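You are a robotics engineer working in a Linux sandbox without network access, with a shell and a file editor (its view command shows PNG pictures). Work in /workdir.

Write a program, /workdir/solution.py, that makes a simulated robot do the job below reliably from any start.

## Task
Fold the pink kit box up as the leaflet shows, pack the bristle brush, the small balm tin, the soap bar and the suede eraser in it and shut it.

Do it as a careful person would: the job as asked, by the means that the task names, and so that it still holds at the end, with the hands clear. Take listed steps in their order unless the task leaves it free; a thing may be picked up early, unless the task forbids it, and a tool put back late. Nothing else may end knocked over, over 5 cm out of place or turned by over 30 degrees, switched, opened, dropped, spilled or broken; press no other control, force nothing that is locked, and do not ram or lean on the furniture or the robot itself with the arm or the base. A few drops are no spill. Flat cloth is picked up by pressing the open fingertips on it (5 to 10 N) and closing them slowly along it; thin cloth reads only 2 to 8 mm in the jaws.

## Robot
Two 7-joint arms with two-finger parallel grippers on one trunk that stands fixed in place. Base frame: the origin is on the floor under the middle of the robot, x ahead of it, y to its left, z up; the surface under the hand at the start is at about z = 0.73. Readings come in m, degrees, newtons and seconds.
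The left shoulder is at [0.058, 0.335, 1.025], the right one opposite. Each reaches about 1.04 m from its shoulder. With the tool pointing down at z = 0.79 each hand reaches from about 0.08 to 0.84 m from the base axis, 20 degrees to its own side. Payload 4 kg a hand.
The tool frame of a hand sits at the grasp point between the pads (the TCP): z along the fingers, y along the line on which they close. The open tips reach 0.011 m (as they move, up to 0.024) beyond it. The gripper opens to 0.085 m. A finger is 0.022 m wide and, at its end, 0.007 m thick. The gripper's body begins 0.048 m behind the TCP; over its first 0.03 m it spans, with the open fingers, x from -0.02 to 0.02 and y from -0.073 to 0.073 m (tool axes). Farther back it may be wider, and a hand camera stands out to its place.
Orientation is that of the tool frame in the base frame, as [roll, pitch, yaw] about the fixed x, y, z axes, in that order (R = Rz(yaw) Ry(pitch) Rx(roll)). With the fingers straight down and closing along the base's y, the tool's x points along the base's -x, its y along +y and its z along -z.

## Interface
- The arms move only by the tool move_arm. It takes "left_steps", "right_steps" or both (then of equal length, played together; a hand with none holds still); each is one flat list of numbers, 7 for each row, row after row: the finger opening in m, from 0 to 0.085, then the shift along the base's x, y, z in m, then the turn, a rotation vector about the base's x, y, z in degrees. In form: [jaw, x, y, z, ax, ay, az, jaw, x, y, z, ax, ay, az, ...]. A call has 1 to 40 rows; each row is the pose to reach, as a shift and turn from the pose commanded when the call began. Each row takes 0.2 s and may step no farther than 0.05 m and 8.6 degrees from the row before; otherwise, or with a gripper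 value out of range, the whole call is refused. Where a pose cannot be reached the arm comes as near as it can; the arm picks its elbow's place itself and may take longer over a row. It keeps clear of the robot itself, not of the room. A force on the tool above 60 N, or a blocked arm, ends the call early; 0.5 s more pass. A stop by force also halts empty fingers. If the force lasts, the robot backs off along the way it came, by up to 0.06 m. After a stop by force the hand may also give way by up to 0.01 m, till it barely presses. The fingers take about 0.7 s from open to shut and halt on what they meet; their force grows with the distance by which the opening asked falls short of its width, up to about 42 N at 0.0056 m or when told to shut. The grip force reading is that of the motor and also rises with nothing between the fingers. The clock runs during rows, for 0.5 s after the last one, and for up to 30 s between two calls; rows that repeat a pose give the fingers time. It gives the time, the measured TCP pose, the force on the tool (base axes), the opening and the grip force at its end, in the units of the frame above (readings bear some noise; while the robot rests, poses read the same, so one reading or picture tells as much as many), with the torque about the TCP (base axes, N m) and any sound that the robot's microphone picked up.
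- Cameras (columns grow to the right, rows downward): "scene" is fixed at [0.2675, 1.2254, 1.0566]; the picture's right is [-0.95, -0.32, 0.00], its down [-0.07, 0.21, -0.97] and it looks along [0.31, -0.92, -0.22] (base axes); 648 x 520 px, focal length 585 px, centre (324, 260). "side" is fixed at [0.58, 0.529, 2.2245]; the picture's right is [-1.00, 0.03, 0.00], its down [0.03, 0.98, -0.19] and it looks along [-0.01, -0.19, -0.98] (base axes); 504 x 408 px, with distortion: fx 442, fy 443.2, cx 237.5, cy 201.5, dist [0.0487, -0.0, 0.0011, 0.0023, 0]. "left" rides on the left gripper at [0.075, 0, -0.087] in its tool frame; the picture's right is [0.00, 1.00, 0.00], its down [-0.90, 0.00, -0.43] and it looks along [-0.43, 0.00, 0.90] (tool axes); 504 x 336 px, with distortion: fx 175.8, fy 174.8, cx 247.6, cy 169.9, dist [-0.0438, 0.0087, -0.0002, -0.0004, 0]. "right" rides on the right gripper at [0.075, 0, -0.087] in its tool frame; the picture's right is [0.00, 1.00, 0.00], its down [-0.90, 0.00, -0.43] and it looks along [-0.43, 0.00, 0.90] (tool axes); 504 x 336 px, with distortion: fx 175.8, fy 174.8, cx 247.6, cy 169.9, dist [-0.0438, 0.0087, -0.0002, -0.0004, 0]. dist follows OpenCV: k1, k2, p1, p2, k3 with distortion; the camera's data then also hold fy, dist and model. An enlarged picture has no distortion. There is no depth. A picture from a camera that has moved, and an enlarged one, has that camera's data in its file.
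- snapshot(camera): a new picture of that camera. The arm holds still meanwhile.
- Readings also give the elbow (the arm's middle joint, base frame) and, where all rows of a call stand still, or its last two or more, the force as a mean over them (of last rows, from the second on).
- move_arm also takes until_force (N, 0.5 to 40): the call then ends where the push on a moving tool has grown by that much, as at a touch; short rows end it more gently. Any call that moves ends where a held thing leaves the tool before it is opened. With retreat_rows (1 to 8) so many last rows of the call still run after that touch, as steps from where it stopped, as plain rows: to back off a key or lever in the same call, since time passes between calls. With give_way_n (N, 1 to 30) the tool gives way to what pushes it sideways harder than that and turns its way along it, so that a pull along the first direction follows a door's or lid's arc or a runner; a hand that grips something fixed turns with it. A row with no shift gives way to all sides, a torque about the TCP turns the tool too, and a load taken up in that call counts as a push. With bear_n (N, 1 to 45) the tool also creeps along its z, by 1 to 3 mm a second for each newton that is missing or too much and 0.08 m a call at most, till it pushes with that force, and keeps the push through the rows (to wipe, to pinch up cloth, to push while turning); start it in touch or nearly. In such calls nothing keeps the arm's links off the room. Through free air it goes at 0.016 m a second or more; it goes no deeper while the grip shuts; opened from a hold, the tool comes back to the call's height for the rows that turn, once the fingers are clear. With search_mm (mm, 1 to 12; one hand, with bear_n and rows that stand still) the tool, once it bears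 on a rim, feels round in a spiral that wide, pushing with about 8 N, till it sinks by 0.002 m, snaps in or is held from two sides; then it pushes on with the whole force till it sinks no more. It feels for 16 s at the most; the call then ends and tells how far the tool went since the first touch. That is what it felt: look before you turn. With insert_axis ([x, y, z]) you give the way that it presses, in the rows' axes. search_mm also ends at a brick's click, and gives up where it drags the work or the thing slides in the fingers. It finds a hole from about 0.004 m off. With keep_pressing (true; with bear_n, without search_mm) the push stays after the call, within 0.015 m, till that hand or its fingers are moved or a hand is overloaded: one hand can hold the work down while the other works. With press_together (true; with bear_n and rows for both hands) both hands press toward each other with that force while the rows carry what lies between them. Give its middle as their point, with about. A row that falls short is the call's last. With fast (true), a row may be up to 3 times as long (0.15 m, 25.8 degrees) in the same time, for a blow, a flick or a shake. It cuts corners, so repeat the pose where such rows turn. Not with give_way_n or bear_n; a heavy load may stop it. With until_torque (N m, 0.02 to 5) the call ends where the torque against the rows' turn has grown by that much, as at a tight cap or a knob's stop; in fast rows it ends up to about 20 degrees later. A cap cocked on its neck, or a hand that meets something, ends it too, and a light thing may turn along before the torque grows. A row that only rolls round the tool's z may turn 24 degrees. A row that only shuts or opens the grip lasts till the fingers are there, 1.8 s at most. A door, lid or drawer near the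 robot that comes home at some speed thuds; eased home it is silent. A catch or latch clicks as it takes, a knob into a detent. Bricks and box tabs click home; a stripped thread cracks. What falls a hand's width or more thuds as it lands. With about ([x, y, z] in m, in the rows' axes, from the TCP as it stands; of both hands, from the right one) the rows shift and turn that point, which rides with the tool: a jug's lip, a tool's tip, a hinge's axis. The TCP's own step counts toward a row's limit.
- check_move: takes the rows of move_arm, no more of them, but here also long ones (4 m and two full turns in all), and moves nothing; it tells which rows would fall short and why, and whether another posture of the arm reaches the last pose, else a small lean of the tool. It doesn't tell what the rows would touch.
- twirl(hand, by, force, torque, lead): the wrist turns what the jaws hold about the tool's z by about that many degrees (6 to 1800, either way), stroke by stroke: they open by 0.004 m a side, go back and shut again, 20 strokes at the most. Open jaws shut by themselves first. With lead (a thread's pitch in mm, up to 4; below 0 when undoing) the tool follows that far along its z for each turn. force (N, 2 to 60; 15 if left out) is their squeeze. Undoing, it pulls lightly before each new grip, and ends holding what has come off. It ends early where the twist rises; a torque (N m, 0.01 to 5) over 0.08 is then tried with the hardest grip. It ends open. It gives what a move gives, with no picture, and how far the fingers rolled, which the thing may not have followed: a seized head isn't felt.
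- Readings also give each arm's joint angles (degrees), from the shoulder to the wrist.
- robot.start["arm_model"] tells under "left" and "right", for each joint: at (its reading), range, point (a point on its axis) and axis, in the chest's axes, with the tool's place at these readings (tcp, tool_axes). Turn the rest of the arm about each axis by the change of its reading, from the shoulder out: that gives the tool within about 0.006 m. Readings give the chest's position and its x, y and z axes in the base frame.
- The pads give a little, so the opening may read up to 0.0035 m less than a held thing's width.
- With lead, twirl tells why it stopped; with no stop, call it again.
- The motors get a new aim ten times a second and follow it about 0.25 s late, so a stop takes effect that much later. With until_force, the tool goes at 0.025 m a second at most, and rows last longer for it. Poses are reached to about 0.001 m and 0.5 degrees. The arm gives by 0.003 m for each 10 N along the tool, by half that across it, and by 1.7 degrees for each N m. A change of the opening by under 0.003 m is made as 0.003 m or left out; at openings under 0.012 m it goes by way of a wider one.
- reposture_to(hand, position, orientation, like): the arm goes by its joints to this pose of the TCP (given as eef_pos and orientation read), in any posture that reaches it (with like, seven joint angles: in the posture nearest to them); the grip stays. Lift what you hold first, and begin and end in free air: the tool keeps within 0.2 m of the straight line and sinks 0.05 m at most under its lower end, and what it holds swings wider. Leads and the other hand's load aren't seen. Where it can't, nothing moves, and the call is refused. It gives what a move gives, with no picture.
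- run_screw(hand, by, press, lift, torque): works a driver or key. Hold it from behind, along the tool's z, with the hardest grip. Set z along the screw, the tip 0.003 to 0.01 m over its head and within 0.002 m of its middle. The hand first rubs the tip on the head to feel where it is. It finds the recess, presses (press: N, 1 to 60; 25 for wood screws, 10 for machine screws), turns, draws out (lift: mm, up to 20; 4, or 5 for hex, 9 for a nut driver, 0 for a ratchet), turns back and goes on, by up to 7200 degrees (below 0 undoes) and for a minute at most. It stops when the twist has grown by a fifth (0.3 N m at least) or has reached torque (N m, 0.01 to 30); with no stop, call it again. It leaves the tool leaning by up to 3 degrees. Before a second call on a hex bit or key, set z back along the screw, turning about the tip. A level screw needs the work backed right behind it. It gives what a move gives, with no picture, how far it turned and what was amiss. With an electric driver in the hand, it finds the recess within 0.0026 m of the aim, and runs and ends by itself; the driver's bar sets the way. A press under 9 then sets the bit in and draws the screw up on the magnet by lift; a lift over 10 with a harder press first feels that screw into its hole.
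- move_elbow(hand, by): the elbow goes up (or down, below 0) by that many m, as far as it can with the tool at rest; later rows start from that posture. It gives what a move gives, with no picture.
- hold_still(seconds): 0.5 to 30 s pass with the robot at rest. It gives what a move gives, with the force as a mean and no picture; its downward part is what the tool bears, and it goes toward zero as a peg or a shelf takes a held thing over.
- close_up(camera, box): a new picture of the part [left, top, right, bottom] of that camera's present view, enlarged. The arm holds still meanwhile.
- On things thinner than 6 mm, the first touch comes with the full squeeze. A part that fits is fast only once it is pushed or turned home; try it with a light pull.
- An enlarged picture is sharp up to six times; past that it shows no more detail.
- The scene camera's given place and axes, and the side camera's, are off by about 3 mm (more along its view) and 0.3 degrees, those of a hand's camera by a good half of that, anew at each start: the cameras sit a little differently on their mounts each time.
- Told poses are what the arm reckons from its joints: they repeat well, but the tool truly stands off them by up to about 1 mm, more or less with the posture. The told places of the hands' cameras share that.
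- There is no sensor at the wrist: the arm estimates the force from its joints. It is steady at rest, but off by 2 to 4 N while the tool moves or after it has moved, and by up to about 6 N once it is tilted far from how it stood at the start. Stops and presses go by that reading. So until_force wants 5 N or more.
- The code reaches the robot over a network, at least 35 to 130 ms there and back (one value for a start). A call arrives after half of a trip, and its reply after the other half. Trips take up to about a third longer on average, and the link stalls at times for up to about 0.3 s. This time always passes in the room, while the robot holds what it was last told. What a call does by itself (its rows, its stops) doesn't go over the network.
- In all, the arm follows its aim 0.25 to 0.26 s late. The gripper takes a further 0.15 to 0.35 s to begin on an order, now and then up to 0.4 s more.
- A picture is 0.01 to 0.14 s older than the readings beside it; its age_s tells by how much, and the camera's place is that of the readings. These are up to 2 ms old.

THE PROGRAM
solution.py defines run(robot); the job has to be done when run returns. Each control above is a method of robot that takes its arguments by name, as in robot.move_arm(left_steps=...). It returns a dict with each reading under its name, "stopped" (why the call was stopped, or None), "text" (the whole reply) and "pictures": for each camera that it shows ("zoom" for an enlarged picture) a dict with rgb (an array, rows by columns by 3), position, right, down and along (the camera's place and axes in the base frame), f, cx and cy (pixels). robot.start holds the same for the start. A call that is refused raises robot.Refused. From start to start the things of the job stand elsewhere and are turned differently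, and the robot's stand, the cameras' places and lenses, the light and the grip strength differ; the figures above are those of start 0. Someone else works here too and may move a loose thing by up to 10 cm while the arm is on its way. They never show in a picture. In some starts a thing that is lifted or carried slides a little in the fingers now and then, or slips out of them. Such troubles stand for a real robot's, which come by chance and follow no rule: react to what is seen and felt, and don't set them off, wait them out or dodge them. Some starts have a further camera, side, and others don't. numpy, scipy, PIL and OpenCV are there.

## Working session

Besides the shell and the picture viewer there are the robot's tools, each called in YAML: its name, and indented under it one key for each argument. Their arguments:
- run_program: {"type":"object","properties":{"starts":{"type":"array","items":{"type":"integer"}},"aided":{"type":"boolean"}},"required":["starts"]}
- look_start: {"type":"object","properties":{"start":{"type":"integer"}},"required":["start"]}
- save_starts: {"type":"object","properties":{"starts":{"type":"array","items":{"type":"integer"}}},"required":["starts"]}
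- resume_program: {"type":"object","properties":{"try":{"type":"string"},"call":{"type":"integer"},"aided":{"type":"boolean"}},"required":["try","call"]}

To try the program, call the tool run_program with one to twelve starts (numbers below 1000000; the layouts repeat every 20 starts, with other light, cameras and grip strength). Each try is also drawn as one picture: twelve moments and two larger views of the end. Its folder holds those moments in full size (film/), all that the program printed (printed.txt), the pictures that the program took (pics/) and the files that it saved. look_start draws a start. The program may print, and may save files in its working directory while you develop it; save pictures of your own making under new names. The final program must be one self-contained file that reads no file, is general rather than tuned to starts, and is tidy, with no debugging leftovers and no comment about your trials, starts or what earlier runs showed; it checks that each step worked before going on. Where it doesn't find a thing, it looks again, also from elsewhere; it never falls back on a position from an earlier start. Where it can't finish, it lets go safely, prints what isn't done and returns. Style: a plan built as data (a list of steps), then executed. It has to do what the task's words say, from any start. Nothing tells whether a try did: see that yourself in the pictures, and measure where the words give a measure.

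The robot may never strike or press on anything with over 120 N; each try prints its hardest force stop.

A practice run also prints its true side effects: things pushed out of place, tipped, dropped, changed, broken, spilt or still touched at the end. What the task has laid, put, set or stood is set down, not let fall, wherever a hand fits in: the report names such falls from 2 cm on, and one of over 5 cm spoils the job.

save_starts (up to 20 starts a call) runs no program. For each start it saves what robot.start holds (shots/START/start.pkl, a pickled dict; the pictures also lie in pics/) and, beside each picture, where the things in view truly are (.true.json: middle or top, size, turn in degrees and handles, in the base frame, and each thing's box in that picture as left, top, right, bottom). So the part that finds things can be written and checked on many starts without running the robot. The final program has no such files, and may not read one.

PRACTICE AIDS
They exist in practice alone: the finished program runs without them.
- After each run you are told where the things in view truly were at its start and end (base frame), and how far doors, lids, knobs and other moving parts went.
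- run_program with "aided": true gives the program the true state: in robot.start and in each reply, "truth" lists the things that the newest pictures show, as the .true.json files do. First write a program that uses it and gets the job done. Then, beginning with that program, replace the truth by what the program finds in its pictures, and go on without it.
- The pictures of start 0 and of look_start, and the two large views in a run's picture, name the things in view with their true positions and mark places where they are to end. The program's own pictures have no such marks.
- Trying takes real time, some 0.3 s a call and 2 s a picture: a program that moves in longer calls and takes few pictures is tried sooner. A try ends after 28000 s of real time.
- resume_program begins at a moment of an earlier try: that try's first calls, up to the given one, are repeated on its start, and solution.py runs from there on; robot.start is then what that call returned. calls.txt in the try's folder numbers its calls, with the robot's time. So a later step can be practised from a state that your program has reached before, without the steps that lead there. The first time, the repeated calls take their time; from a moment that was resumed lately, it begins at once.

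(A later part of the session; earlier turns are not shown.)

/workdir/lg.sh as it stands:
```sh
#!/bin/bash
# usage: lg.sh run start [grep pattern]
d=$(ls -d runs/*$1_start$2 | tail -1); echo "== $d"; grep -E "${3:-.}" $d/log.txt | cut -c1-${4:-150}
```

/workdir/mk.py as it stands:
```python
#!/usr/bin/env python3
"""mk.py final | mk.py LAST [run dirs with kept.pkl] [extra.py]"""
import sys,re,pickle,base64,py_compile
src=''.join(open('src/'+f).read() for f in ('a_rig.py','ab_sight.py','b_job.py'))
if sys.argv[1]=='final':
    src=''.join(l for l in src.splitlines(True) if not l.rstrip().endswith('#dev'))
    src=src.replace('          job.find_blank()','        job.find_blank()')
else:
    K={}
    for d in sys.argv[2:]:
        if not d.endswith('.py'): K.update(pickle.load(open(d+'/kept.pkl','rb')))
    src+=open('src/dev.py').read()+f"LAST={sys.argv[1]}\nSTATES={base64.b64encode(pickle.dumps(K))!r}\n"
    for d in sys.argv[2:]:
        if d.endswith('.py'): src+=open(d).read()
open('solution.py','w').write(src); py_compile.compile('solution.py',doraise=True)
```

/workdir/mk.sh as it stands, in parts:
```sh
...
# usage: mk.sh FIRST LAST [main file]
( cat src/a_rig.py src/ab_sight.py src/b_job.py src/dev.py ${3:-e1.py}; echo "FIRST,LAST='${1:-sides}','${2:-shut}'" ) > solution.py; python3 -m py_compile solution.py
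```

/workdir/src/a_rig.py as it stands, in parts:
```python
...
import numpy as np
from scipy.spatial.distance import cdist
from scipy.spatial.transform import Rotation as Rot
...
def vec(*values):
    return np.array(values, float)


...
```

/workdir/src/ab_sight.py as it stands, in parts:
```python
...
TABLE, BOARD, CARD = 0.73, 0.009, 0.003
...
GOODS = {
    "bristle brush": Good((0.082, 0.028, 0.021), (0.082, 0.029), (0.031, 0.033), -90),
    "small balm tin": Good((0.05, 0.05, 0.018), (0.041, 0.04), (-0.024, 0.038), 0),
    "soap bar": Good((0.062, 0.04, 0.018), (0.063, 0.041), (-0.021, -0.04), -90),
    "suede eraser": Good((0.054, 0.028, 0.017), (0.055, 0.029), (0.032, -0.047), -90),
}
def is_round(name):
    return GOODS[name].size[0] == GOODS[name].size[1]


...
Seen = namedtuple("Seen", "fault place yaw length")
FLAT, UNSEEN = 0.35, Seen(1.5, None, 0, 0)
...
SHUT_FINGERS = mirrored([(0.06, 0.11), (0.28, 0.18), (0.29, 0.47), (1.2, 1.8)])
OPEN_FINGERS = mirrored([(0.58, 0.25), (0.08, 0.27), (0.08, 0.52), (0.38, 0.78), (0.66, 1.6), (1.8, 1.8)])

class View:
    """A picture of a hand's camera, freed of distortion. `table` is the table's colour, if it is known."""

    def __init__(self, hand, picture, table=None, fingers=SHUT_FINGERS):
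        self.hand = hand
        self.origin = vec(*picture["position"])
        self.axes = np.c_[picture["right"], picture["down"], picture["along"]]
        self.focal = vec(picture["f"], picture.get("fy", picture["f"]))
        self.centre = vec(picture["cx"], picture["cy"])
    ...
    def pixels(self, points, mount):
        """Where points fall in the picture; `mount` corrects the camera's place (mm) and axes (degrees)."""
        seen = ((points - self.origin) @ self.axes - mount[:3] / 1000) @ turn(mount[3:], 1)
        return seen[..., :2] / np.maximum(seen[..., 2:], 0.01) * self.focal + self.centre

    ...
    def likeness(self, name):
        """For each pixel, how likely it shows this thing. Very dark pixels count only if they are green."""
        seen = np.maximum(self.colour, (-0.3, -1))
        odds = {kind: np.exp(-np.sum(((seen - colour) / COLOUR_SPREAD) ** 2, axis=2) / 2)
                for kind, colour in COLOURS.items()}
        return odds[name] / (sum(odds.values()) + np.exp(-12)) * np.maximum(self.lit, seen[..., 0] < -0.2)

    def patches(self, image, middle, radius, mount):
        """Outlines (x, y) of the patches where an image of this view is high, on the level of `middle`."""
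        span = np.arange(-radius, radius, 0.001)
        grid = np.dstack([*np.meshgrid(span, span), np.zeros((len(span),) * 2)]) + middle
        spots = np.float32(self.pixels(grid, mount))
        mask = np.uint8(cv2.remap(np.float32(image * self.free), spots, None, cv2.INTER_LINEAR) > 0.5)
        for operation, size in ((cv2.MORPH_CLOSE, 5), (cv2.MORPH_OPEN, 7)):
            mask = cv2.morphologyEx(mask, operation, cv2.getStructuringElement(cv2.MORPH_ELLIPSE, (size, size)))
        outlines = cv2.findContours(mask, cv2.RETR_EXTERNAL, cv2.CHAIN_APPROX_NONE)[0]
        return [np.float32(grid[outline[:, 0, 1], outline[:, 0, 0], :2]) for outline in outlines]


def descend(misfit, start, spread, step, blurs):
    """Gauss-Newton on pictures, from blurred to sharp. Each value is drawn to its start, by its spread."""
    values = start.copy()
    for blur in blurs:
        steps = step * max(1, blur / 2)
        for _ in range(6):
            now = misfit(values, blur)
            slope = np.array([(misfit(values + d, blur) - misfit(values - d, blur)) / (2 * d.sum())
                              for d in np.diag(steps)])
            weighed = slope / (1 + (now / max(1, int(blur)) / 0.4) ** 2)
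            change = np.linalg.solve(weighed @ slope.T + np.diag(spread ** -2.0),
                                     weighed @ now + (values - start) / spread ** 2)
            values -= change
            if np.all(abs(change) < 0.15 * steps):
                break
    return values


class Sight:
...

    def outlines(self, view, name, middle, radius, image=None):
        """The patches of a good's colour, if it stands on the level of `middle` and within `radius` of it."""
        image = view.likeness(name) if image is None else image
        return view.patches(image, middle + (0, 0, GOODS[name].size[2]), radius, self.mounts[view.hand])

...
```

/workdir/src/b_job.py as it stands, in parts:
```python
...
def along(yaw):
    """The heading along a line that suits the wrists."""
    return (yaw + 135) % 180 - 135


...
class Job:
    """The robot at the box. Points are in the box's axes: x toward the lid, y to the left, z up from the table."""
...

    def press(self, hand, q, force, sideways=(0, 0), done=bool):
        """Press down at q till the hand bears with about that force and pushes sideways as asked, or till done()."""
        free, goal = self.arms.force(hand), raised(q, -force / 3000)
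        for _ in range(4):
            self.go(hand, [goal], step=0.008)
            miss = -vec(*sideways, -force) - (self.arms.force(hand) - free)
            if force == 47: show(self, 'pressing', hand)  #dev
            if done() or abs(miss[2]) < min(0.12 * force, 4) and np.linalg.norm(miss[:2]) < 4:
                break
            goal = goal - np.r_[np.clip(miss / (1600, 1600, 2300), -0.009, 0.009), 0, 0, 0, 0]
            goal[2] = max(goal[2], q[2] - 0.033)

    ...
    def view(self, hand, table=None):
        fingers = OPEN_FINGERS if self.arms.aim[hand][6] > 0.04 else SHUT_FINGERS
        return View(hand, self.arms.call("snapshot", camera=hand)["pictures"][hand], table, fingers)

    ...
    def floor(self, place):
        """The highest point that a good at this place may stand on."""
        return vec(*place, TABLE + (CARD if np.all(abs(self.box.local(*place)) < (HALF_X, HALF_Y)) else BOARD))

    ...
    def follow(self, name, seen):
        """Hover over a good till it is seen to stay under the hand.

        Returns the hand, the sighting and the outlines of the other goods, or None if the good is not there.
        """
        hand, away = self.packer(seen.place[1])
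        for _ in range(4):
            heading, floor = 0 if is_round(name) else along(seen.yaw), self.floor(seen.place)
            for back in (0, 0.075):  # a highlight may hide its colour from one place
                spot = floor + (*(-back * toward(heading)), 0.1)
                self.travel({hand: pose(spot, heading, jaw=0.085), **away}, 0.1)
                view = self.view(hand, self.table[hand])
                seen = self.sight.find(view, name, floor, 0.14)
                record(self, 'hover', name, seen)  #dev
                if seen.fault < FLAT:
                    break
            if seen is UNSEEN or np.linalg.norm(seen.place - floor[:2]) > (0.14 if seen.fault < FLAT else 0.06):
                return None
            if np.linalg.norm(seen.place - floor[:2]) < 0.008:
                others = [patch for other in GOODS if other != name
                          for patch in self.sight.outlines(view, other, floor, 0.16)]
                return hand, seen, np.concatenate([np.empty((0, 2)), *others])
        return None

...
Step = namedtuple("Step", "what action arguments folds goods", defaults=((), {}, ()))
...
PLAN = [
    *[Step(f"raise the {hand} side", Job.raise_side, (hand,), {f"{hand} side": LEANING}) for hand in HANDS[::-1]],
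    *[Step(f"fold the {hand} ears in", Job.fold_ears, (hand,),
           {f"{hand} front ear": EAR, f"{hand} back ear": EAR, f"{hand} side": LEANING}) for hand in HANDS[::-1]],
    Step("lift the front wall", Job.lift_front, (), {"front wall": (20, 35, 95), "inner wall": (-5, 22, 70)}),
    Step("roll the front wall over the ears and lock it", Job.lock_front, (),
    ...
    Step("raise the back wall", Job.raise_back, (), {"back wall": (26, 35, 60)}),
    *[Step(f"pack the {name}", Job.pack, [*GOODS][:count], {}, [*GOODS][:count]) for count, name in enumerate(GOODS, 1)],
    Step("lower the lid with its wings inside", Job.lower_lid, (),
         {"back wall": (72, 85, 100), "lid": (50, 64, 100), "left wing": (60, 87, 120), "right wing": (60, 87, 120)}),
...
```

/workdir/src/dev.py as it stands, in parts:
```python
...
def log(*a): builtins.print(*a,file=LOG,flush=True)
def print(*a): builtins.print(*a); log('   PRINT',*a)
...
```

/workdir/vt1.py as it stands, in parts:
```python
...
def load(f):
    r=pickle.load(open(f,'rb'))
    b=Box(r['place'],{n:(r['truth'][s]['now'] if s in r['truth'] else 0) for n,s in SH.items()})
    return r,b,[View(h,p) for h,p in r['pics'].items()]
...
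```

View /workdir/v/odd.png

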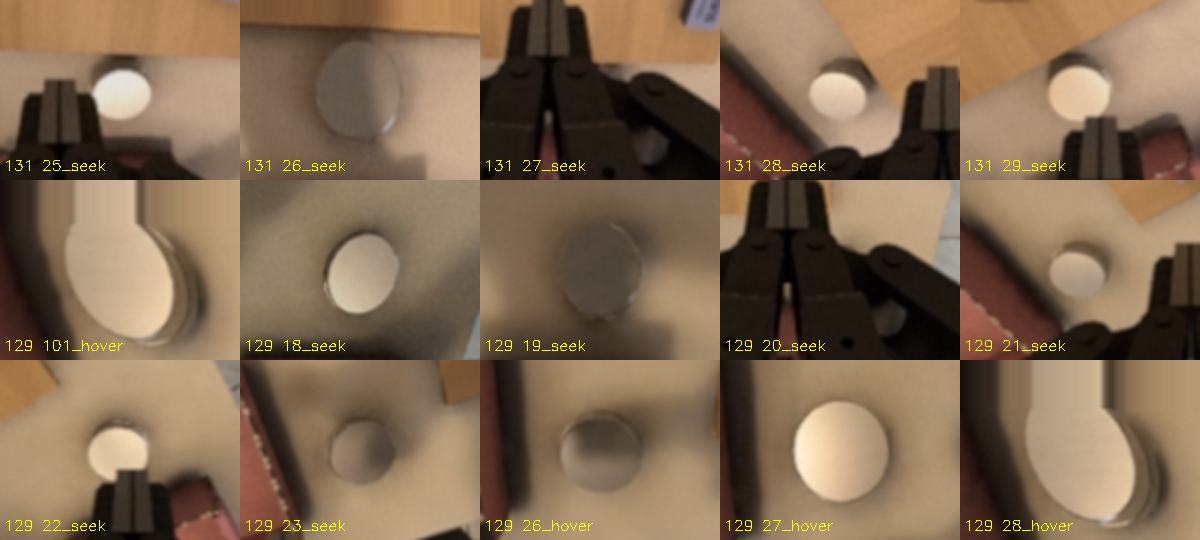

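```bash
cd /workdir && cat > vt14.py <<'E'
import pickle,glob,sys,numpy as np,cv2,collections
from multiprocessing import Pool
from scipy.signal import fftconvolve
exec(open('src/a_rig.py').read()); exec(open('src/ab_sight.py').read())
def disc(v,middle,radius,mount,R,eps):
    span=np.arange(-radius,radius,.001); grid=np.dstack([*np.meshgrid(span,span),np.zeros((len(span),)*2)])+middle
    spots=np.float32(v.pixels(grid,mount))
    shade,free=(cv2.remap(im,spots,None,cv2.INTER_LINEAR) for im in (np.log(v.light+.05),v.free))
    gy,gx=np.gradient(shade); g=gx+1j*gy
    edge=g**2/(abs(g)**2+eps**2)*(free>.99)
    z=np.add.outer(1j*np.arange(-30,31),np.arange(-30,31))+1e-9
    ring=np.exp(-((abs(z)-R)/1.5)**2)
    sc=fftconvolve(edge,ring*np.conj(z/abs(z))**2/ring.sum(),'same').real
    k=np.unravel_index(sc.argmax(),sc.shape); return sc[k],grid[k][:2]
def one(f):
    r=pickle.load(open(f,'rb')); n='small balm tin'
    if n not in r['truth']: return []
    h,p=list(r['pics'].items())[-1]; v=View(h,p,r['table'][h],OPEN_FINGERS if 'hover' in f else SHUT_FINGERS); t=r['truth'][n]
    tool=v.origin-0.075*(-v.axes[:,1]*0.9-v.axes[:,2]*0.43)
    c=v.pixels(vec(*t['centre']),r['mounts'][h]); vis=20<c[0]<480 and 20<c[1]<310 and v.free[int(c[1]),int(c[0])]>0 and np.all(abs(tool[:2]-t['centre'][:2])<.19)
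    o=[]
    for R in (21,23,25):
      for eps in (.004,.01):
        s,pl=disc(v,vec(*tool[:2],TABLE+.024),.22,r['mounts'][h],R,eps)
        o.append((R,eps,'odd' if t.get('tilt',0)>30 else 'flat',bool(vis),bool(np.linalg.norm(pl-t['centre'][:2])<.02),s))
    return o
if __name__=='__main__':
    fs=[f for pat in ('076_start129','076_start126','074_start13[46]','070_start12*') for k in ('seek','hover') for f in glob.glob(f'runs/{pat}/rec_*_{k}.pkl')]
    C=collections.defaultdict(list)
    for o in Pool(8).map(one,fs):
        for *k,s in o: C[tuple(k)].append(s)
    for k in sorted(C):
        if k[3] or not k[4]: print(k,len(C[k]),np.round(np.percentile(C[k],[0,25,50,95,100])*100))
E
python3 vt14.py
```

```text
(21, 0.004, 'flat', False, False) 120 [43. 48. 51. 66. 70.]
(21, 0.004, 'flat', True, False) 1 [59. 59. 59. 59. 59.]
(21, 0.004, 'flat', True, True) 47 [59. 93. 94. 97. 98.]
(21, 0.004, 'odd', False, False) 36 [47. 57. 61. 69. 71.]
(21, 0.004, 'odd', True, False) 19 [59. 64. 67. 72. 73.]
(21, 0.004, 'odd', True, True) 29 [64. 68. 76. 94. 97.]
(21, 0.01, 'flat', False, False) 120 [31. 41. 46. 59. 65.]
(21, 0.01, 'flat', True, False) 1 [53. 53. 53. 53. 53.]
(21, 0.01, 'flat', True, True) 47 [55. 92. 93. 95. 97.]
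(21, 0.01, 'odd', False, False) 36 [35. 50. 52. 60. 64.]
(21, 0.01, 'odd', True, False) 19 [56. 57. 58. 64. 65.]
(21, 0.01, 'odd', True, True) 29 [60. 65. 67. 91. 92.]
(23, 0.004, 'flat', False, False) 120 [34. 48. 51. 70. 73.]
(23, 0.004, 'flat', True, True) 48 [59. 79. 84. 94. 96.]
(23, 0.004, 'odd', False, False) 36 [48. 54. 58. 64. 65.]
(23, 0.004, 'odd', True, False) 19 [62. 64. 67. 74. 74.]
(23, 0.004, 'odd', True, True) 29 [60. 66. 76. 98. 98.]
(23, 0.01, 'flat', False, False) 120 [29. 41. 45. 63. 67.]
(23, 0.01, 'flat', True, True) 48 [57. 74. 80. 93. 95.]
(23, 0.01, 'odd', False, False) 36 [33. 48. 49. 56. 58.]
(23, 0.01, 'odd', True, False) 19 [50. 55. 60. 69. 70.]
(23, 0.01, 'odd', True, True) 29 [56. 64. 69. 96. 96.]
(25, 0.004, 'flat', False, False) 120 [35. 48. 50. 74. 76.]
(25, 0.004, 'flat', True, False) 2 [66. 66. 67. 68. 68.]
(25, 0.004, 'flat', True, True) 46 [63. 73. 78. 85. 86.]
(25, 0.004, 'odd', False, False) 36 [47. 52. 55. 64. 66.]
(25, 0.004, 'odd', True, False) 21 [56. 59. 62. 74. 79.]
(25, 0.004, 'odd', True, True) 27 [54. 65. 70. 85. 93.]
(25, 0.01, 'flat', False, False) 119 [29. 41. 43. 66. 68.]
(25, 0.01, 'flat', True, False) 1 [71. 71. 71. 71. 71.]
(25, 0.01, 'flat', True, True) 47 [58. 66. 72. 78. 83.]
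(25, 0.01, 'odd', False, False) 36 [34. 43. 45. 55. 57.]
(25, 0.01, 'odd', True, False) 13 [49. 51. 61. 71. 73.]
(25, 0.01, 'odd', True, True) 35 [48. 55. 60. 78. 90.]
```

```bash
cd /workdir && python3 - <<'E'
p='src/ab_sight.py'; s=open(p).read()
old=s[s.index('    def patches(self'):s.index('def descend(')]
new='''    def from_above(self, image, middle, radius, mount):
        """An image of this view, laid on the level of `middle` with a pixel for each mm, and each pixel's (x, y)."""
        span = np.arange(-radius, radius, 0.001)
        grid = np.dstack([*np.meshgrid(span, span), np.zeros((len(span),) * 2)]) + middle
        return cv2.remap(np.float32(image), np.float32(self.pixels(grid, mount)), None, cv2.INTER_LINEAR), grid[..., :2]

    def patches(self, image, *area):
        """Outlines (x, y) of the patches where an image of this view is high."""
        image, places = self.from_above(image * self.free, *area)
        mask = np.uint8(image > 0.5)
        for operation, size in ((cv2.MORPH_CLOSE, 5), (cv2.MORPH_OPEN, 7)):
            mask = cv2.morphologyEx(mask, operation, cv2.getStructuringElement(cv2.MORPH_ELLIPSE, (size, size)))
        outlines = cv2.findContours(mask, cv2.RETR_EXTERNAL, cv2.CHAIN_APPROX_NONE)[0]
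        return [np.float32(places[outline[:, 0, 1], outline[:, 0, 0]]) for outline in outlines]

    def disc(self, diameter, *area):
        """The middle of the best round edge of that diameter, light or dark, and the share of it that shows."""
        image, places = self.from_above(np.dstack([np.log(self.light + 0.05), self.free]), *area)
        slope = np.gradient(image[..., 0], axis=1) + 1j * np.gradient(image[..., 0], axis=0)
        edges = slope ** 2 / (abs(slope) ** 2 + 1e-4) * (image[..., 1] > 0.99)
        spokes = np.add.outer(1j * np.arange(-40, 41), np.arange(-40, 41))
        ring = np.exp(-((abs(spokes) - diameter * 500) / 1.5) ** 2)
        share = fftconvolve(edges, ring / ring.sum() * np.exp(-2j * np.angle(spokes)), "same").real
        return places.reshape(-1, 2)[share.argmax()], share.max()


'''
s=s.replace(old,new)
old=s[s.index('    def outlines(self'):]
new='''    def outlines(self, view, name, middle, radius):
        """The patches of a good's colour, if it stands on the level of `middle` and within `radius` of it."""
        return view.patches(view.likeness(name), middle + (0, 0, GOODS[name].size[2]), radius, self.mounts[view.hand])

    def find(self, view, name, middle, radius):
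        """The patch that is most like the good. The tin may also lie on its lid and show a disc of bare metal."""
        good, found = GOODS[name], [UNSEEN]
        for patch in self.outlines(view, name, middle, radius):
            centre, sides, yaw = cv2.minAreaRect(patch * 1000)
            fault = np.sum(abs(np.log((vec(max(sides), min(sides)) + 1) / 1000 / good.patch)))
            found.append(Seen(fault, vec(*centre) / 1000, yaw + 90 * (sides[1] > sides[0]), max(sides) / 1000))
        if is_round(name) and surest(found).fault > FLAT:
            place, share = view.disc(0.92 * good.size[0], middle + (0, 0, good.size[2]), radius, self.mounts[view.hand])
            if share > 0.72:
                found.append(Seen(1.2 - share, place, 0, good.size[0]))
        return surest(found)
'''
s=s.replace(old,new)
s=s.replace('''class View:''','''def surest(sightings):
    return min(sightings, key=lambda seen: seen.fault)


class View:''')
open(p,'w').write(s)
p='src/a_rig.py'; s=open(p).read()
s=s.replace('from scipy.spatial.distance','from scipy.signal import fftconvolve\nfrom scipy.spatial.distance')
open(p,'w').write(s)
p='src/b_job.py'; s=open(p).read()
s=s.replace('''            heading, floor = 0 if is_round(name) else along(seen.yaw), self.floor(seen.place)
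''','''            heading, floor, seen = 0 if is_round(name) else along(seen.yaw), self.floor(seen.place), UNSEEN
''')
s=s.replace('''                seen = self.sight.find(view, name, floor, 0.14)
''','''                seen = surest([seen, self.sight.find(view, name, floor, 0.14)])
''')
open(p,'w').write(s)
E
python3 vt10.py '076_*' | grep -v unseen; ./lg.sh 076 131 'DROP|seek|hover|grip|touch|approach|PRINT|carry' 400 | sed 's/: .*|/ |/' | sed -n 1,75p | cut -c1-120
```

```text
('bristle brush', 'flat', 'strict near') 49 [ 0.  5. 17.]
('bristle brush', 'odd', 'loose near') 13 [ 48.  83. 146.]
('bristle brush', 'odd', 'strict near') 1 [33. 33. 33.]
('small balm tin', 'flat', 'loose FAR') 1 [46. 46. 46.]
('small balm tin', 'flat', 'loose near') 6 [ 47.  62. 105.]
('small balm tin', 'flat', 'strict near') 42 [ 0.  4. 18.]
('small balm tin', 'odd', 'loose FAR') 13 [105. 114. 131.]
('small balm tin', 'odd', 'loose near') 1 [47. 47. 47.]
('small balm tin', 'odd', 'strict near') 1 [24. 24. 24.]
('soap bar', 'flat', 'loose near') 16 [ 40.  42. 148.]
('soap bar', 'flat', 'strict near') 68 [ 6. 19. 34.]
('suede eraser', 'flat', 'loose FAR') 12 [ 36. 115. 149.]
('suede eraser', 'flat', 'loose near') 4 [36. 56. 62.]
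('suede eraser', 'flat', 'strict FAR') 2 [10. 15. 20.]
('suede eraser', 'flat', 'strict near') 81 [ 4.  9. 33.]
('suede eraser', 'odd', 'strict near') 1 [32. 32. 32.]
== runs/076_start131
[198] seek bristle brush [ 505. -160.] yaw 90 len 80 f0.08 err [0. 0.] 0
[200] hover bristle brush [ 512.8 -140.8] yaw 118 len 49 f0.70 err [ 7.8 19.2] 28
[202] hover bristle brush [ 505.5 -159.5] yaw 90 len 79 f0.06 err [0.5 0.5] 0
   approach bristle brush [(-90, 52)]
[204] touch 8.6 |r z9 e0,0,0 F-1,0,2
[205] grip bristle brush w=27.9 g=17.9 |r z11 e0,1,-0 F0,1,1
   carry 0.019 53
   DROP bristle brush at [ 31.  -85.8] lands [ 31.6 -75. ] 0.771 -88.0 66
   PRINT pack the bristle brush: injected drop
[215] seek bristle brush none
[217] seek bristle brush none
[219] seek bristle brush none
[221] seek bristle brush none
[223] seek bristle brush none
[225] seek bristle brush [472.7  78.8] yaw 3 len 41 f1.21 err [-5.3  0.8] -89
[227] seek bristle brush none
[229] seek bristle brush none
[231] hover bristle brush [451.2  63.8] yaw 180 len 47 f0.86 err [-26.8 -14.2] 88
[233] hover bristle brush [480.7  73.3] yaw 180 len 40 f0.96 err [ 2.7 -4.7] 88
[235] hover bristle brush [444.9  67.1] yaw 6 len 44 f1.01 err [-33.1 -10.9] -86
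[237] hover bristle brush [476.   72.1] yaw 7 len 39 f0.78 err [-2.  -5.9] -85
   approach bristle brush [(7, -25), (-83, -37)]
[239] touch 47.5 |r z47 e0,0,0 F1,1,0
   PRINT pack the bristle brush: a finger met something at the bristle brush
   PRINT pack the bristle brush: the bristle brush is not in its place
[246] seek bristle brush none
[248] seek bristle brush [483.8  86.9] yaw 95 len 46 f0.91 err [7.8 2.9] -2
[250] seek bristle brush none
[252] seek bristle brush none
[254] seek bristle brush none
[256] seek bristle brush [470.9  86.6] yaw 102 len 41 f0.91 err [-5.1  2.6] 5
[258] seek bristle brush none
[260] seek bristle brush none
[262] hover bristle brush [476.4  82.1] yaw 7 len 35 f1.21 err [ 0.4 -1.9] -90
[264] hover bristle brush [478.4  81.7] yaw 99 len 63 f0.52 err [ 2.4 -2.3] 2
[266] hover bristle brush [475.4  85.2] yaw 180 len 34 f1.22 err [-0.6  1.2] 83
[268] hover bristle brush [479.4  82.7] yaw 90 len 62 f0.51 err [ 3.4 -1.3] -7
   approach bristle brush [(-90, 32)]
[270] touch 6.9 |r z7 e0,0,0 F1,0,1
[271] grip bristle brush w=34.1 g=19.9 |r z11 e-1,-0,0 F1,0,1
   PRINT pack the bristle brush: the bristle brush is not in the fingers
[278] seek bristle brush none
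[280] seek bristle brush [494.2  87. ] yaw 96 len 47 f0.87 err [6.2 3. ] 0
[282] seek bristle brush none
[284] seek bristle brush none
[286] seek bristle brush none
[288] seek bristle brush [482.3  87.2] yaw 97 len 44 f0.86 err [-5.7  3.2] 1
[290] seek bristle brush none
[292] seek bristle brush none
[294] hover bristle brush [491.4  80.4] yaw 5 len 34 f1.18 err [ 3.4 -3.6] 89
[296] hover bristle brush [494.3  82.2] yaw 90 len 66 f0.50 err [ 6.3 -1.8] -6
[298] hover bristle brush [489.8  91. ] yaw 4 len 34 f1.03 err [1.8 7. ] 88
[300] hover bristle brush [491.3  79.7] yaw 90 len 59 f0.56 err [ 3.3 -4.3] -6
   approach bristle brush [(-90, -26)]
[302] touch 3.8 |r z4 e0,0,0 F0,2,1
[303] grip bristle brush w=36.3 g=17.3 |r z8 e0,0,1 F-0,2,2
   PRINT pack the bristle brush: the bristle brush is not in the fingers
   PRINT pack the bristle brush: the bristle brush is not in its place
[310] seek bristle brush none
[312] seek bristle brush [510.2  88.6] yaw 101 len 51 f0.74 err [7.2 2.6] -0
[314] seek bristle brush none
[316] seek bristle brush none
[318] seek bristle brush none
[320] seek bristle brush [497.5  87.2] yaw 101 len 48 f0.74 err [-5.5  1.2] 0
[322] seek bristle brush none
[324] seek bristle brush none
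[326] hover bristle brush [507.   78.6] yaw 3 len 33 f1.18 err [ 4.  -7.4] 82
[328] hover bristle brush [508.3  83.8] yaw 96 len 69 f0.42 err [ 5.3 -2.2] -5
[330] hover bristle brush [505.2  91.7] yaw 87 len 39 f0.89 err [2.2 5.7] -14
[332] hover bristle brush [504.1  83.7] yaw 99 len 65 f0.50 err [ 1.1 -2.3] -2
   approach bristle brush [(-81, 36)]
[334] touch 4.0 |r z4 e0,0,0 F1,0,1
[335] grip bristle brush w=35.2 g=17.9 |r z7 e0,-0,-1 F1,0,0
   PRINT pack the bristle brush: the bristle brush is not in the fingers
```

```bash
cd /workdir && python3 - <<'E'
p='src/a_rig.py'; s=open(p).read()
s='''"""Fold the pink kit box, pack the four goods in it and shut it.

The hands' cameras find the box by matching a model of its folded outline, and the goods by their colour and size.
PLAN lists the steps, each with what has to be seen afterwards; a step is done again till that is so.
"""
'''+s
open(p,'w').write(s)
p='src/b_job.py'; s=open(p).read()
s=s.replace('sideways=(0, 0), done=bool)','sideways=(0, 0), done=lambda: False)')
s=s.replace('''    *[Step(f"pack the {name}", Job.pack, [*GOODS][:count], {}, [*GOODS][:count]) for count, name in enumerate(GOODS, 1)],
''','''    *[Step(f"pack the {name}", Job.pack, [*GOODS][:n], {}, [*GOODS][:n]) for n, name in enumerate(GOODS, 1)],
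''')
open(p,'w').write(s)
E
./mk.py final && awk 'length>120{print FILENAME": "FNR": "length}' solution.py; wc solution.py; grep -nE 'log\(|show\(|record|truth|TRUTH|dev' solution.py; tail -45 solution.py
```

```text
 1077  6824 56215 solution.py
300:        colour = np.log(cv2.GaussianBlur(rgb, (0, 0), 0.6) + 4) @ COLOUR_AXES.T
358:        image, places = self.from_above(np.dstack([np.log(self.light + 0.05), self.free]), *area)
461:            fault = np.sum(abs(np.log((vec(max(sides), min(sides)) + 1) / 1000 / good.patch)))
         {"front wall": SQUARE, "wall top": (65, 90, 115), "inner wall": (65, 90, 115),
          "left side": SQUARE, "right side": SQUARE}),
    Step("draw the tray within reach", Job.draw_near),
    *[Step(f"crease the lid's {hand} wing", Job.fold_wing, (hand,), {f"{hand} wing": WING, f"{hand} back ear": EAR})
      for hand in HANDS[::-1]],
    Step("crease the lid's flap", Job.fold_flap, (), {"flap": (78, 91, 115)}),
    Step("raise the back wall", Job.raise_back, (), {"back wall": (26, 35, 60)}),
    *[Step(f"pack the {name}", Job.pack, [*GOODS][:n], {}, [*GOODS][:n]) for n, name in enumerate(GOODS, 1)],
    Step("lower the lid with its wings inside", Job.lower_lid, (),
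         {"back wall": (72, 85, 100), "lid": (50, 64, 100), "left wing": (60, 87, 120), "right wing": (60, 87, 120)}),
    Step("shut the lid with its flap tucked in", Job.shut_lid, (), SHUT),
    Step("press the front wall home", Job.press_home, (), {"front wall": SQUARE, **SHUT}),
]
ATTEMPTS = 4


def carry_out(job, step):
    """Do a step and look at the outcome; do it again till the outcome is right."""
    for job.attempt in range(ATTEMPTS):
        try:
            step.action(job, *step.arguments)
        except Failed as reason:
            print(f"{step.what}: {reason}")
            job.back_off()
        job.look({name: usual for name, (_, usual, _) in step.folds.items()})
        amiss = [f"the {name} stands at {job.box.angle[name]:.0f} degrees"
                 for name, (least, _, most) in step.folds.items() if not least <= job.box.angle[name] <= most]
        amiss += [f"the {name} is not in its place" for name in job.unpacked(step.goods)]
        if not amiss:
            return
        print(f"{step.what}: {', '.join(amiss)}")
    raise Failed(", ".join(amiss))


def run(robot):
    job, left = Job(robot), list(PLAN)
    try:
        job.find_blank()
        while left:
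            carry_out(job, left[0])
            left.pop(0)
        print("The box is folded, packed and shut.")
    except (Failed, robot.Refused) as reason:
        job.back_off()
        print(f"Stopped: {reason}. Not done: {'; '.join(step.what for step in left)}.")
```

run_program:
  starts: [200,201,202,203,204,205,206,207,208,209]

```text
start 200: the program ran to its end; ended at 593 s after 324 calls; force stops 0; side effects: none; picture: runs/077_start200/film.png
truly, at the start (base frame, m): pink kit box middle [0.499, 0.218, 0.731], turned -90.0 degrees; bristle brush middle [0.555, -0.11, 0.749], turned -90.0 degrees; pink kit box inside top [0.501, 0.218, 0.733], turned -90.0 degrees; small balm tin middle [0.48, -0.045, 0.748], turned -90.0 degrees; soap bar middle [0.475, -0.138, 0.748], turned -86.0 degrees; suede eraser middle [0.402, -0.08, 0.747], turned -95.0 degrees; pink kit box front wall middle [0.398, 0.219, 0.731], turned to -0.0 degrees (shut 90.0, open 0.0); pink kit box left side middle [0.5, 0.334, 0.731], turned to 0.0 degrees (shut 90.0, open 0.0); pink kit box back wall middle [0.6, 0.218, 0.731], turned to -0.0 degrees (shut 90.0, open 0.0); pink kit box wall top middle [0.37, 0.219, 0.731], turned to -0.0 degrees (shut 90.0, open 0.0); pink kit box left front ear middle [0.397, 0.335, 0.731], turned to -0.0 degrees (shut 90.0, open 0.0); pink kit box right side middle [0.498, 0.102, 0.731], turned to 0.0 degrees (shut 90.0, open 0.0); pink kit box inner wall middle [0.343, 0.219, 0.731], turned to 0.0 degrees (shut 90.0, open 0.0); pink kit box left back ear middle [0.6, 0.334, 0.731], turned to 0.0 degrees (shut 90.0, open 0.0); pink kit box right front ear middle [0.396, 0.103, 0.731], turned to -0.0 degrees (shut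 90.0, open 0.0); pink kit box right back ear middle [0.599, 0.102, 0.731], turned to 0.0 degrees (shut 90.0, open 0.0)
truly, at the end (base frame, m): pink kit box middle [0.443, 0.222, 0.731], turned -88.0 degrees; bristle brush middle [0.471, 0.256, 0.743], turned -88.0 degrees; small balm tin middle [0.415, 0.257, 0.742], turned -95.0 degrees; soap bar middle [0.422, 0.179, 0.742], turned -88.0 degrees; suede eraser middle [0.475, 0.176, 0.741], turned -88.0 degrees; pink kit box left lid wing middle [0.443, 0.309, 0.758], turned to 87.8 degrees (shut 90.0, open 0.0); pink kit box left back ear middle [0.514, 0.288, 0.756], turned to 89.7 degrees (shut 90.0, open 0.0); pink kit box right lid wing middle [0.449, 0.134, 0.758], turned to 87.8 degrees (shut 90.0, open 0.0); pink kit box right back ear middle [0.519, 0.16, 0.756], turned to 89.7 degrees (shut 90.0, open 0.0); pink kit box left side middle [0.44, 0.313, 0.756], turned to 89.5 degrees (shut 90.0, open 0.0); pink kit box lid middle [0.448, 0.222, 0.777], turned to 92.4 degrees (shut 90.0, open 0.0); pink kit box right side middle [0.446, 0.13, 0.756], turned to 89.5 degrees (shut 90.0, open 0.0); pink kit box back wall middle [0.52, 0.224, 0.756], turned to 90.2 degrees (shut 90.0, open 0.0); pink kit box wall top middle [0.37, 0.219, 0.781], turned to 85.8 degrees (shut 90.0, open 0.0); pink kit box left front ear middle [0.368, 0.282, 0.756], turned to 89.6 degrees (shut 90.0, open 0.0); pink kit box inner wall middle [0.373, 0.219, 0.757], turned to 93.3 degrees (shut 90.0, open 0.0)
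truly, parts that move: pink kit box front wall turns from 90 (shut) to 0 (open) degrees: -0 at the start, -0.1 to 90.7 on the way, 89.4 at the end; pink kit box left side turns from 90 (shut) to 0 (open) degrees: 0 at the start, 0 to 136.3 on the way, 89.5 at the end; pink kit box back wall turns from 90 (shut) to 0 (open) degrees: -0 at the start, -1.9 to 90.6 on the way, 90.2 at the end; pink kit box wall top turns from 90 (shut) to 0 (open) degrees: -0 at the start, -0 to 87.2 on the way, 85.8 at the end; pink kit box left front ear turns from 90 (shut) to 0 (open) degrees: -0 at the start, -3.2 to 171.9 on the way, 89.6 at the end; pink kit box right side turns from 90 (shut) to 0 (open) degrees: 0 at the start, 0 to 136.7 on the way, 89.5 at the end; pink kit box inner wall turns from 90 (shut) to 0 (open) degrees: 0 at the start, 0 to 139.4 on the way, 93.3 at the end; pink kit box left back ear turns from 90 (shut) to 0 (open) degrees: 0 at the start, -3.2 to 172 on the way, 89.7 at the end
pack the small balm tin: stopped in row 6 (right hand): the held thing left the tool; the commanded pose is now the measured one
The box is folded, packed and shut.

start 201: the program ran to its end; ended at 564 s after 297 calls; force stops 0; side effects: none; picture: runs/077_start201/film.png
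truly, at the start (base frame, m): pink kit box middle [0.435, 0.155, 0.731], turned -90.0 degrees; bristle brush middle [0.505, -0.16, 0.749], turned -90.0 degrees; pink kit box inside top [0.437, 0.155, 0.733], turned -90.0 degrees; small balm tin middle [0.43, -0.095, 0.748], turned -90.0 degrees; soap bar middle [0.425, -0.188, 0.748], turned -86.0 degrees; suede eraser middle [0.352, -0.13, 0.747], turned -95.0 degrees; pink kit box left back ear middle [0.536, 0.271, 0.731], turned to 0.0 degrees (shut 90.0, open 0.0); pink kit box left side middle [0.435, 0.271, 0.731], turned to 0.0 degrees (shut 90.0, open 0.0); goods board middle [0.43, -0.14, 0.734], turned -90.0 degrees; pink kit box back wall middle [0.537, 0.155, 0.731], turned to -0.0 degrees (shut 90.0, open 0.0); pink kit box left lid wing middle [0.636, 0.261, 0.731], turned to 0.0 degrees (shut 90.0, open 0.0); pink kit box left front ear middle [0.333, 0.271, 0.731], turned to -0.0 degrees (shut 90.0, open 0.0); pink kit box lid middle [0.633, 0.155, 0.731], turned to 0.0 degrees (shut 90.0, open 0.0); pink kit box front wall middle [0.334, 0.155, 0.731], turned to -0.0 degrees (shut 90.0, open 0.0); pink kit box wall top middle [0.306, 0.155, 0.731], turned to -0.0 degrees (shut 90.0, open 0.0); pink kit box right back ear middle [0.536, 0.039, 0.731], turned to 0.0 degrees (shut 90.0, open 0.0)
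truly, at the end (base frame, m): pink kit box middle [0.435, 0.15, 0.731], turned -91.0 degrees; bristle brush middle [0.467, 0.183, 0.743], turned -90.0 degrees; pink kit box inside top [0.437, 0.15, 0.733], turned -91.0 degrees; small balm tin middle [0.413, 0.186, 0.742], turned -91.0 degrees; soap bar middle [0.414, 0.108, 0.742], turned -90.0 degrees; suede eraser middle [0.466, 0.104, 0.741], turned -90.0 degrees; pink kit box right lid wing middle [0.437, 0.062, 0.758], turned to 87.8 degrees (shut 90.0, open 0.0); pink kit box left lid wing middle [0.439, 0.237, 0.758], turned to 87.8 degrees (shut 90.0, open 0.0); pink kit box right back ear middle [0.507, 0.084, 0.756], turned to 92.2 degrees (shut 90.0, open 0.0); pink kit box left back ear middle [0.508, 0.213, 0.756], turned to 92.4 degrees (shut 90.0, open 0.0); pink kit box right side middle [0.434, 0.058, 0.756], turned to 89.6 degrees (shut 90.0, open 0.0); pink kit box left side middle [0.437, 0.241, 0.756], turned to 89.6 degrees (shut 90.0, open 0.0); pink kit box lid middle [0.44, 0.15, 0.777], turned to 92.4 degrees (shut 90.0, open 0.0); pink kit box back wall middle [0.512, 0.149, 0.756], turned to 90.2 degrees (shut 90.0, open 0.0); pink kit box wall top middle [0.362, 0.151, 0.781], turned to 86.6 degrees (shut 90.0, open 0.0); pink kit box right front ear middle [0.361, 0.088, 0.756], turned to 89.6 degrees (shut 90.0, open 0.0)
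truly, parts that move: pink kit box left back ear turns from 90 (shut) to 0 (open) degrees: 0 at the start, -5.7 to 172 on the way, 92.4 at the end; pink kit box left side turns from 90 (shut) to 0 (open) degrees: 0 at the start, 0 to 137.8 on the way, 89.6 at the end; pink kit box back wall turns from 90 (shut) to 0 (open) degrees: -0 at the start, -1.9 to 90.6 on the way, 90.2 at the end; pink kit box left lid wing turns from 90 (shut) to 0 (open) degrees: 0 at the start, 0 to 93.8 on the way, 87.8 at the end; pink kit box left front ear turns from 90 (shut) to 0 (open) degrees: -0 at the start, -5.7 to 172 on the way, 89.6 at the end; pink kit box lid turns from 90 (shut) to 0 (open) degrees: 0 at the start, -0.6 to 92.4 on the way, 92.4 at the end; pink kit box front wall turns from 90 (shut) to 0 (open) degrees: -0 at the start, -0.1 to 90.7 on the way, 89.4 at the end; pink kit box wall top turns from 90 (shut) to 0 (open) degrees: -0 at the start, -0 to 88.1 on the way, 86.6 at the end
The box is folded, packed and shut.

start 202: the program ran to its end; ended at 557 s after 298 calls; force stops 0; side effects: none; picture: runs/077_start202/film.png
truly, at the start (base frame, m): pink kit box middle [0.504, 0.211, 0.731], turned -94.0 degrees; bristle brush middle [0.555, -0.11, 0.749], turned -90.0 degrees; pink kit box inside top [0.505, 0.211, 0.733], turned -94.0 degrees; small balm tin middle [0.48, -0.045, 0.748], turned -90.0 degrees; soap bar middle [0.475, -0.138, 0.748], turned -86.0 degrees; suede eraser middle [0.402, -0.08, 0.747], turned -95.0 degrees; pink kit box left side middle [0.512, 0.327, 0.731], turned to 0.0 degrees (shut 90.0, open 0.0); pink kit box left back ear middle [0.613, 0.319, 0.731], turned to 0.0 degrees (shut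 90.0, open 0.0); pink kit box back wall middle [0.605, 0.204, 0.731], turned to -0.0 degrees (shut 90.0, open 0.0); pink kit box front wall middle [0.403, 0.218, 0.731], turned to -0.0 degrees (shut 90.0, open 0.0); pink kit box left front ear middle [0.41, 0.334, 0.731], turned to -0.0 degrees (shut 90.0, open 0.0); pink kit box wall top middle [0.375, 0.22, 0.731], turned to -0.0 degrees (shut 90.0, open 0.0); pink kit box right side middle [0.495, 0.095, 0.731], turned to 0.0 degrees (shut 90.0, open 0.0); pink kit box inner wall middle [0.348, 0.222, 0.731], turned to 0.0 degrees (shut 90.0, open 0.0); pink kit box left lid wing middle [0.711, 0.302, 0.731], turned to 0.0 degrees (shut 90.0, open 0.0); pink kit box lid middle [0.701, 0.197, 0.731], turned to 0.0 degrees (shut 90.0, open 0.0)
truly, at the end (base frame, m): pink kit box middle [0.44, 0.222, 0.731], turned -94.0 degrees; bristle brush middle [0.471, 0.254, 0.743], turned -95.0 degrees; pink kit box inside top [0.442, 0.222, 0.733], turned -94.0 degrees; small balm tin middle [0.418, 0.261, 0.742], turned -90.0 degrees; soap bar middle [0.414, 0.186, 0.742], turned -95.0 degrees; suede eraser middle [0.466, 0.174, 0.741], turned -94.0 degrees; pink kit box right lid wing middle [0.437, 0.134, 0.758], turned to 87.8 degrees (shut 90.0, open 0.0); pink kit box left lid wing middle [0.449, 0.309, 0.758], turned to 87.8 degrees (shut 90.0, open 0.0); pink kit box left back ear middle [0.517, 0.281, 0.756], turned to 89.8 degrees (shut 90.0, open 0.0); pink kit box right side middle [0.434, 0.13, 0.756], turned to 89.5 degrees (shut 90.0, open 0.0); pink kit box left side middle [0.446, 0.313, 0.756], turned to 89.5 degrees (shut 90.0, open 0.0); pink kit box lid middle [0.445, 0.221, 0.777], turned to 92.9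 degrees (shut 90.0, open 0.0); pink kit box back wall middle [0.516, 0.217, 0.756], turned to 89.7 degrees (shut 90.0, open 0.0); pink kit box wall top middle [0.366, 0.227, 0.781], turned to 86.1 degrees (shut 90.0, open 0.0); pink kit box left front ear middle [0.371, 0.289, 0.756], turned to 89.6 degrees (shut 90.0, open 0.0); pink kit box inner wall middle [0.37, 0.226, 0.757], turned to 93.0 degrees (shut 90.0, open 0.0)
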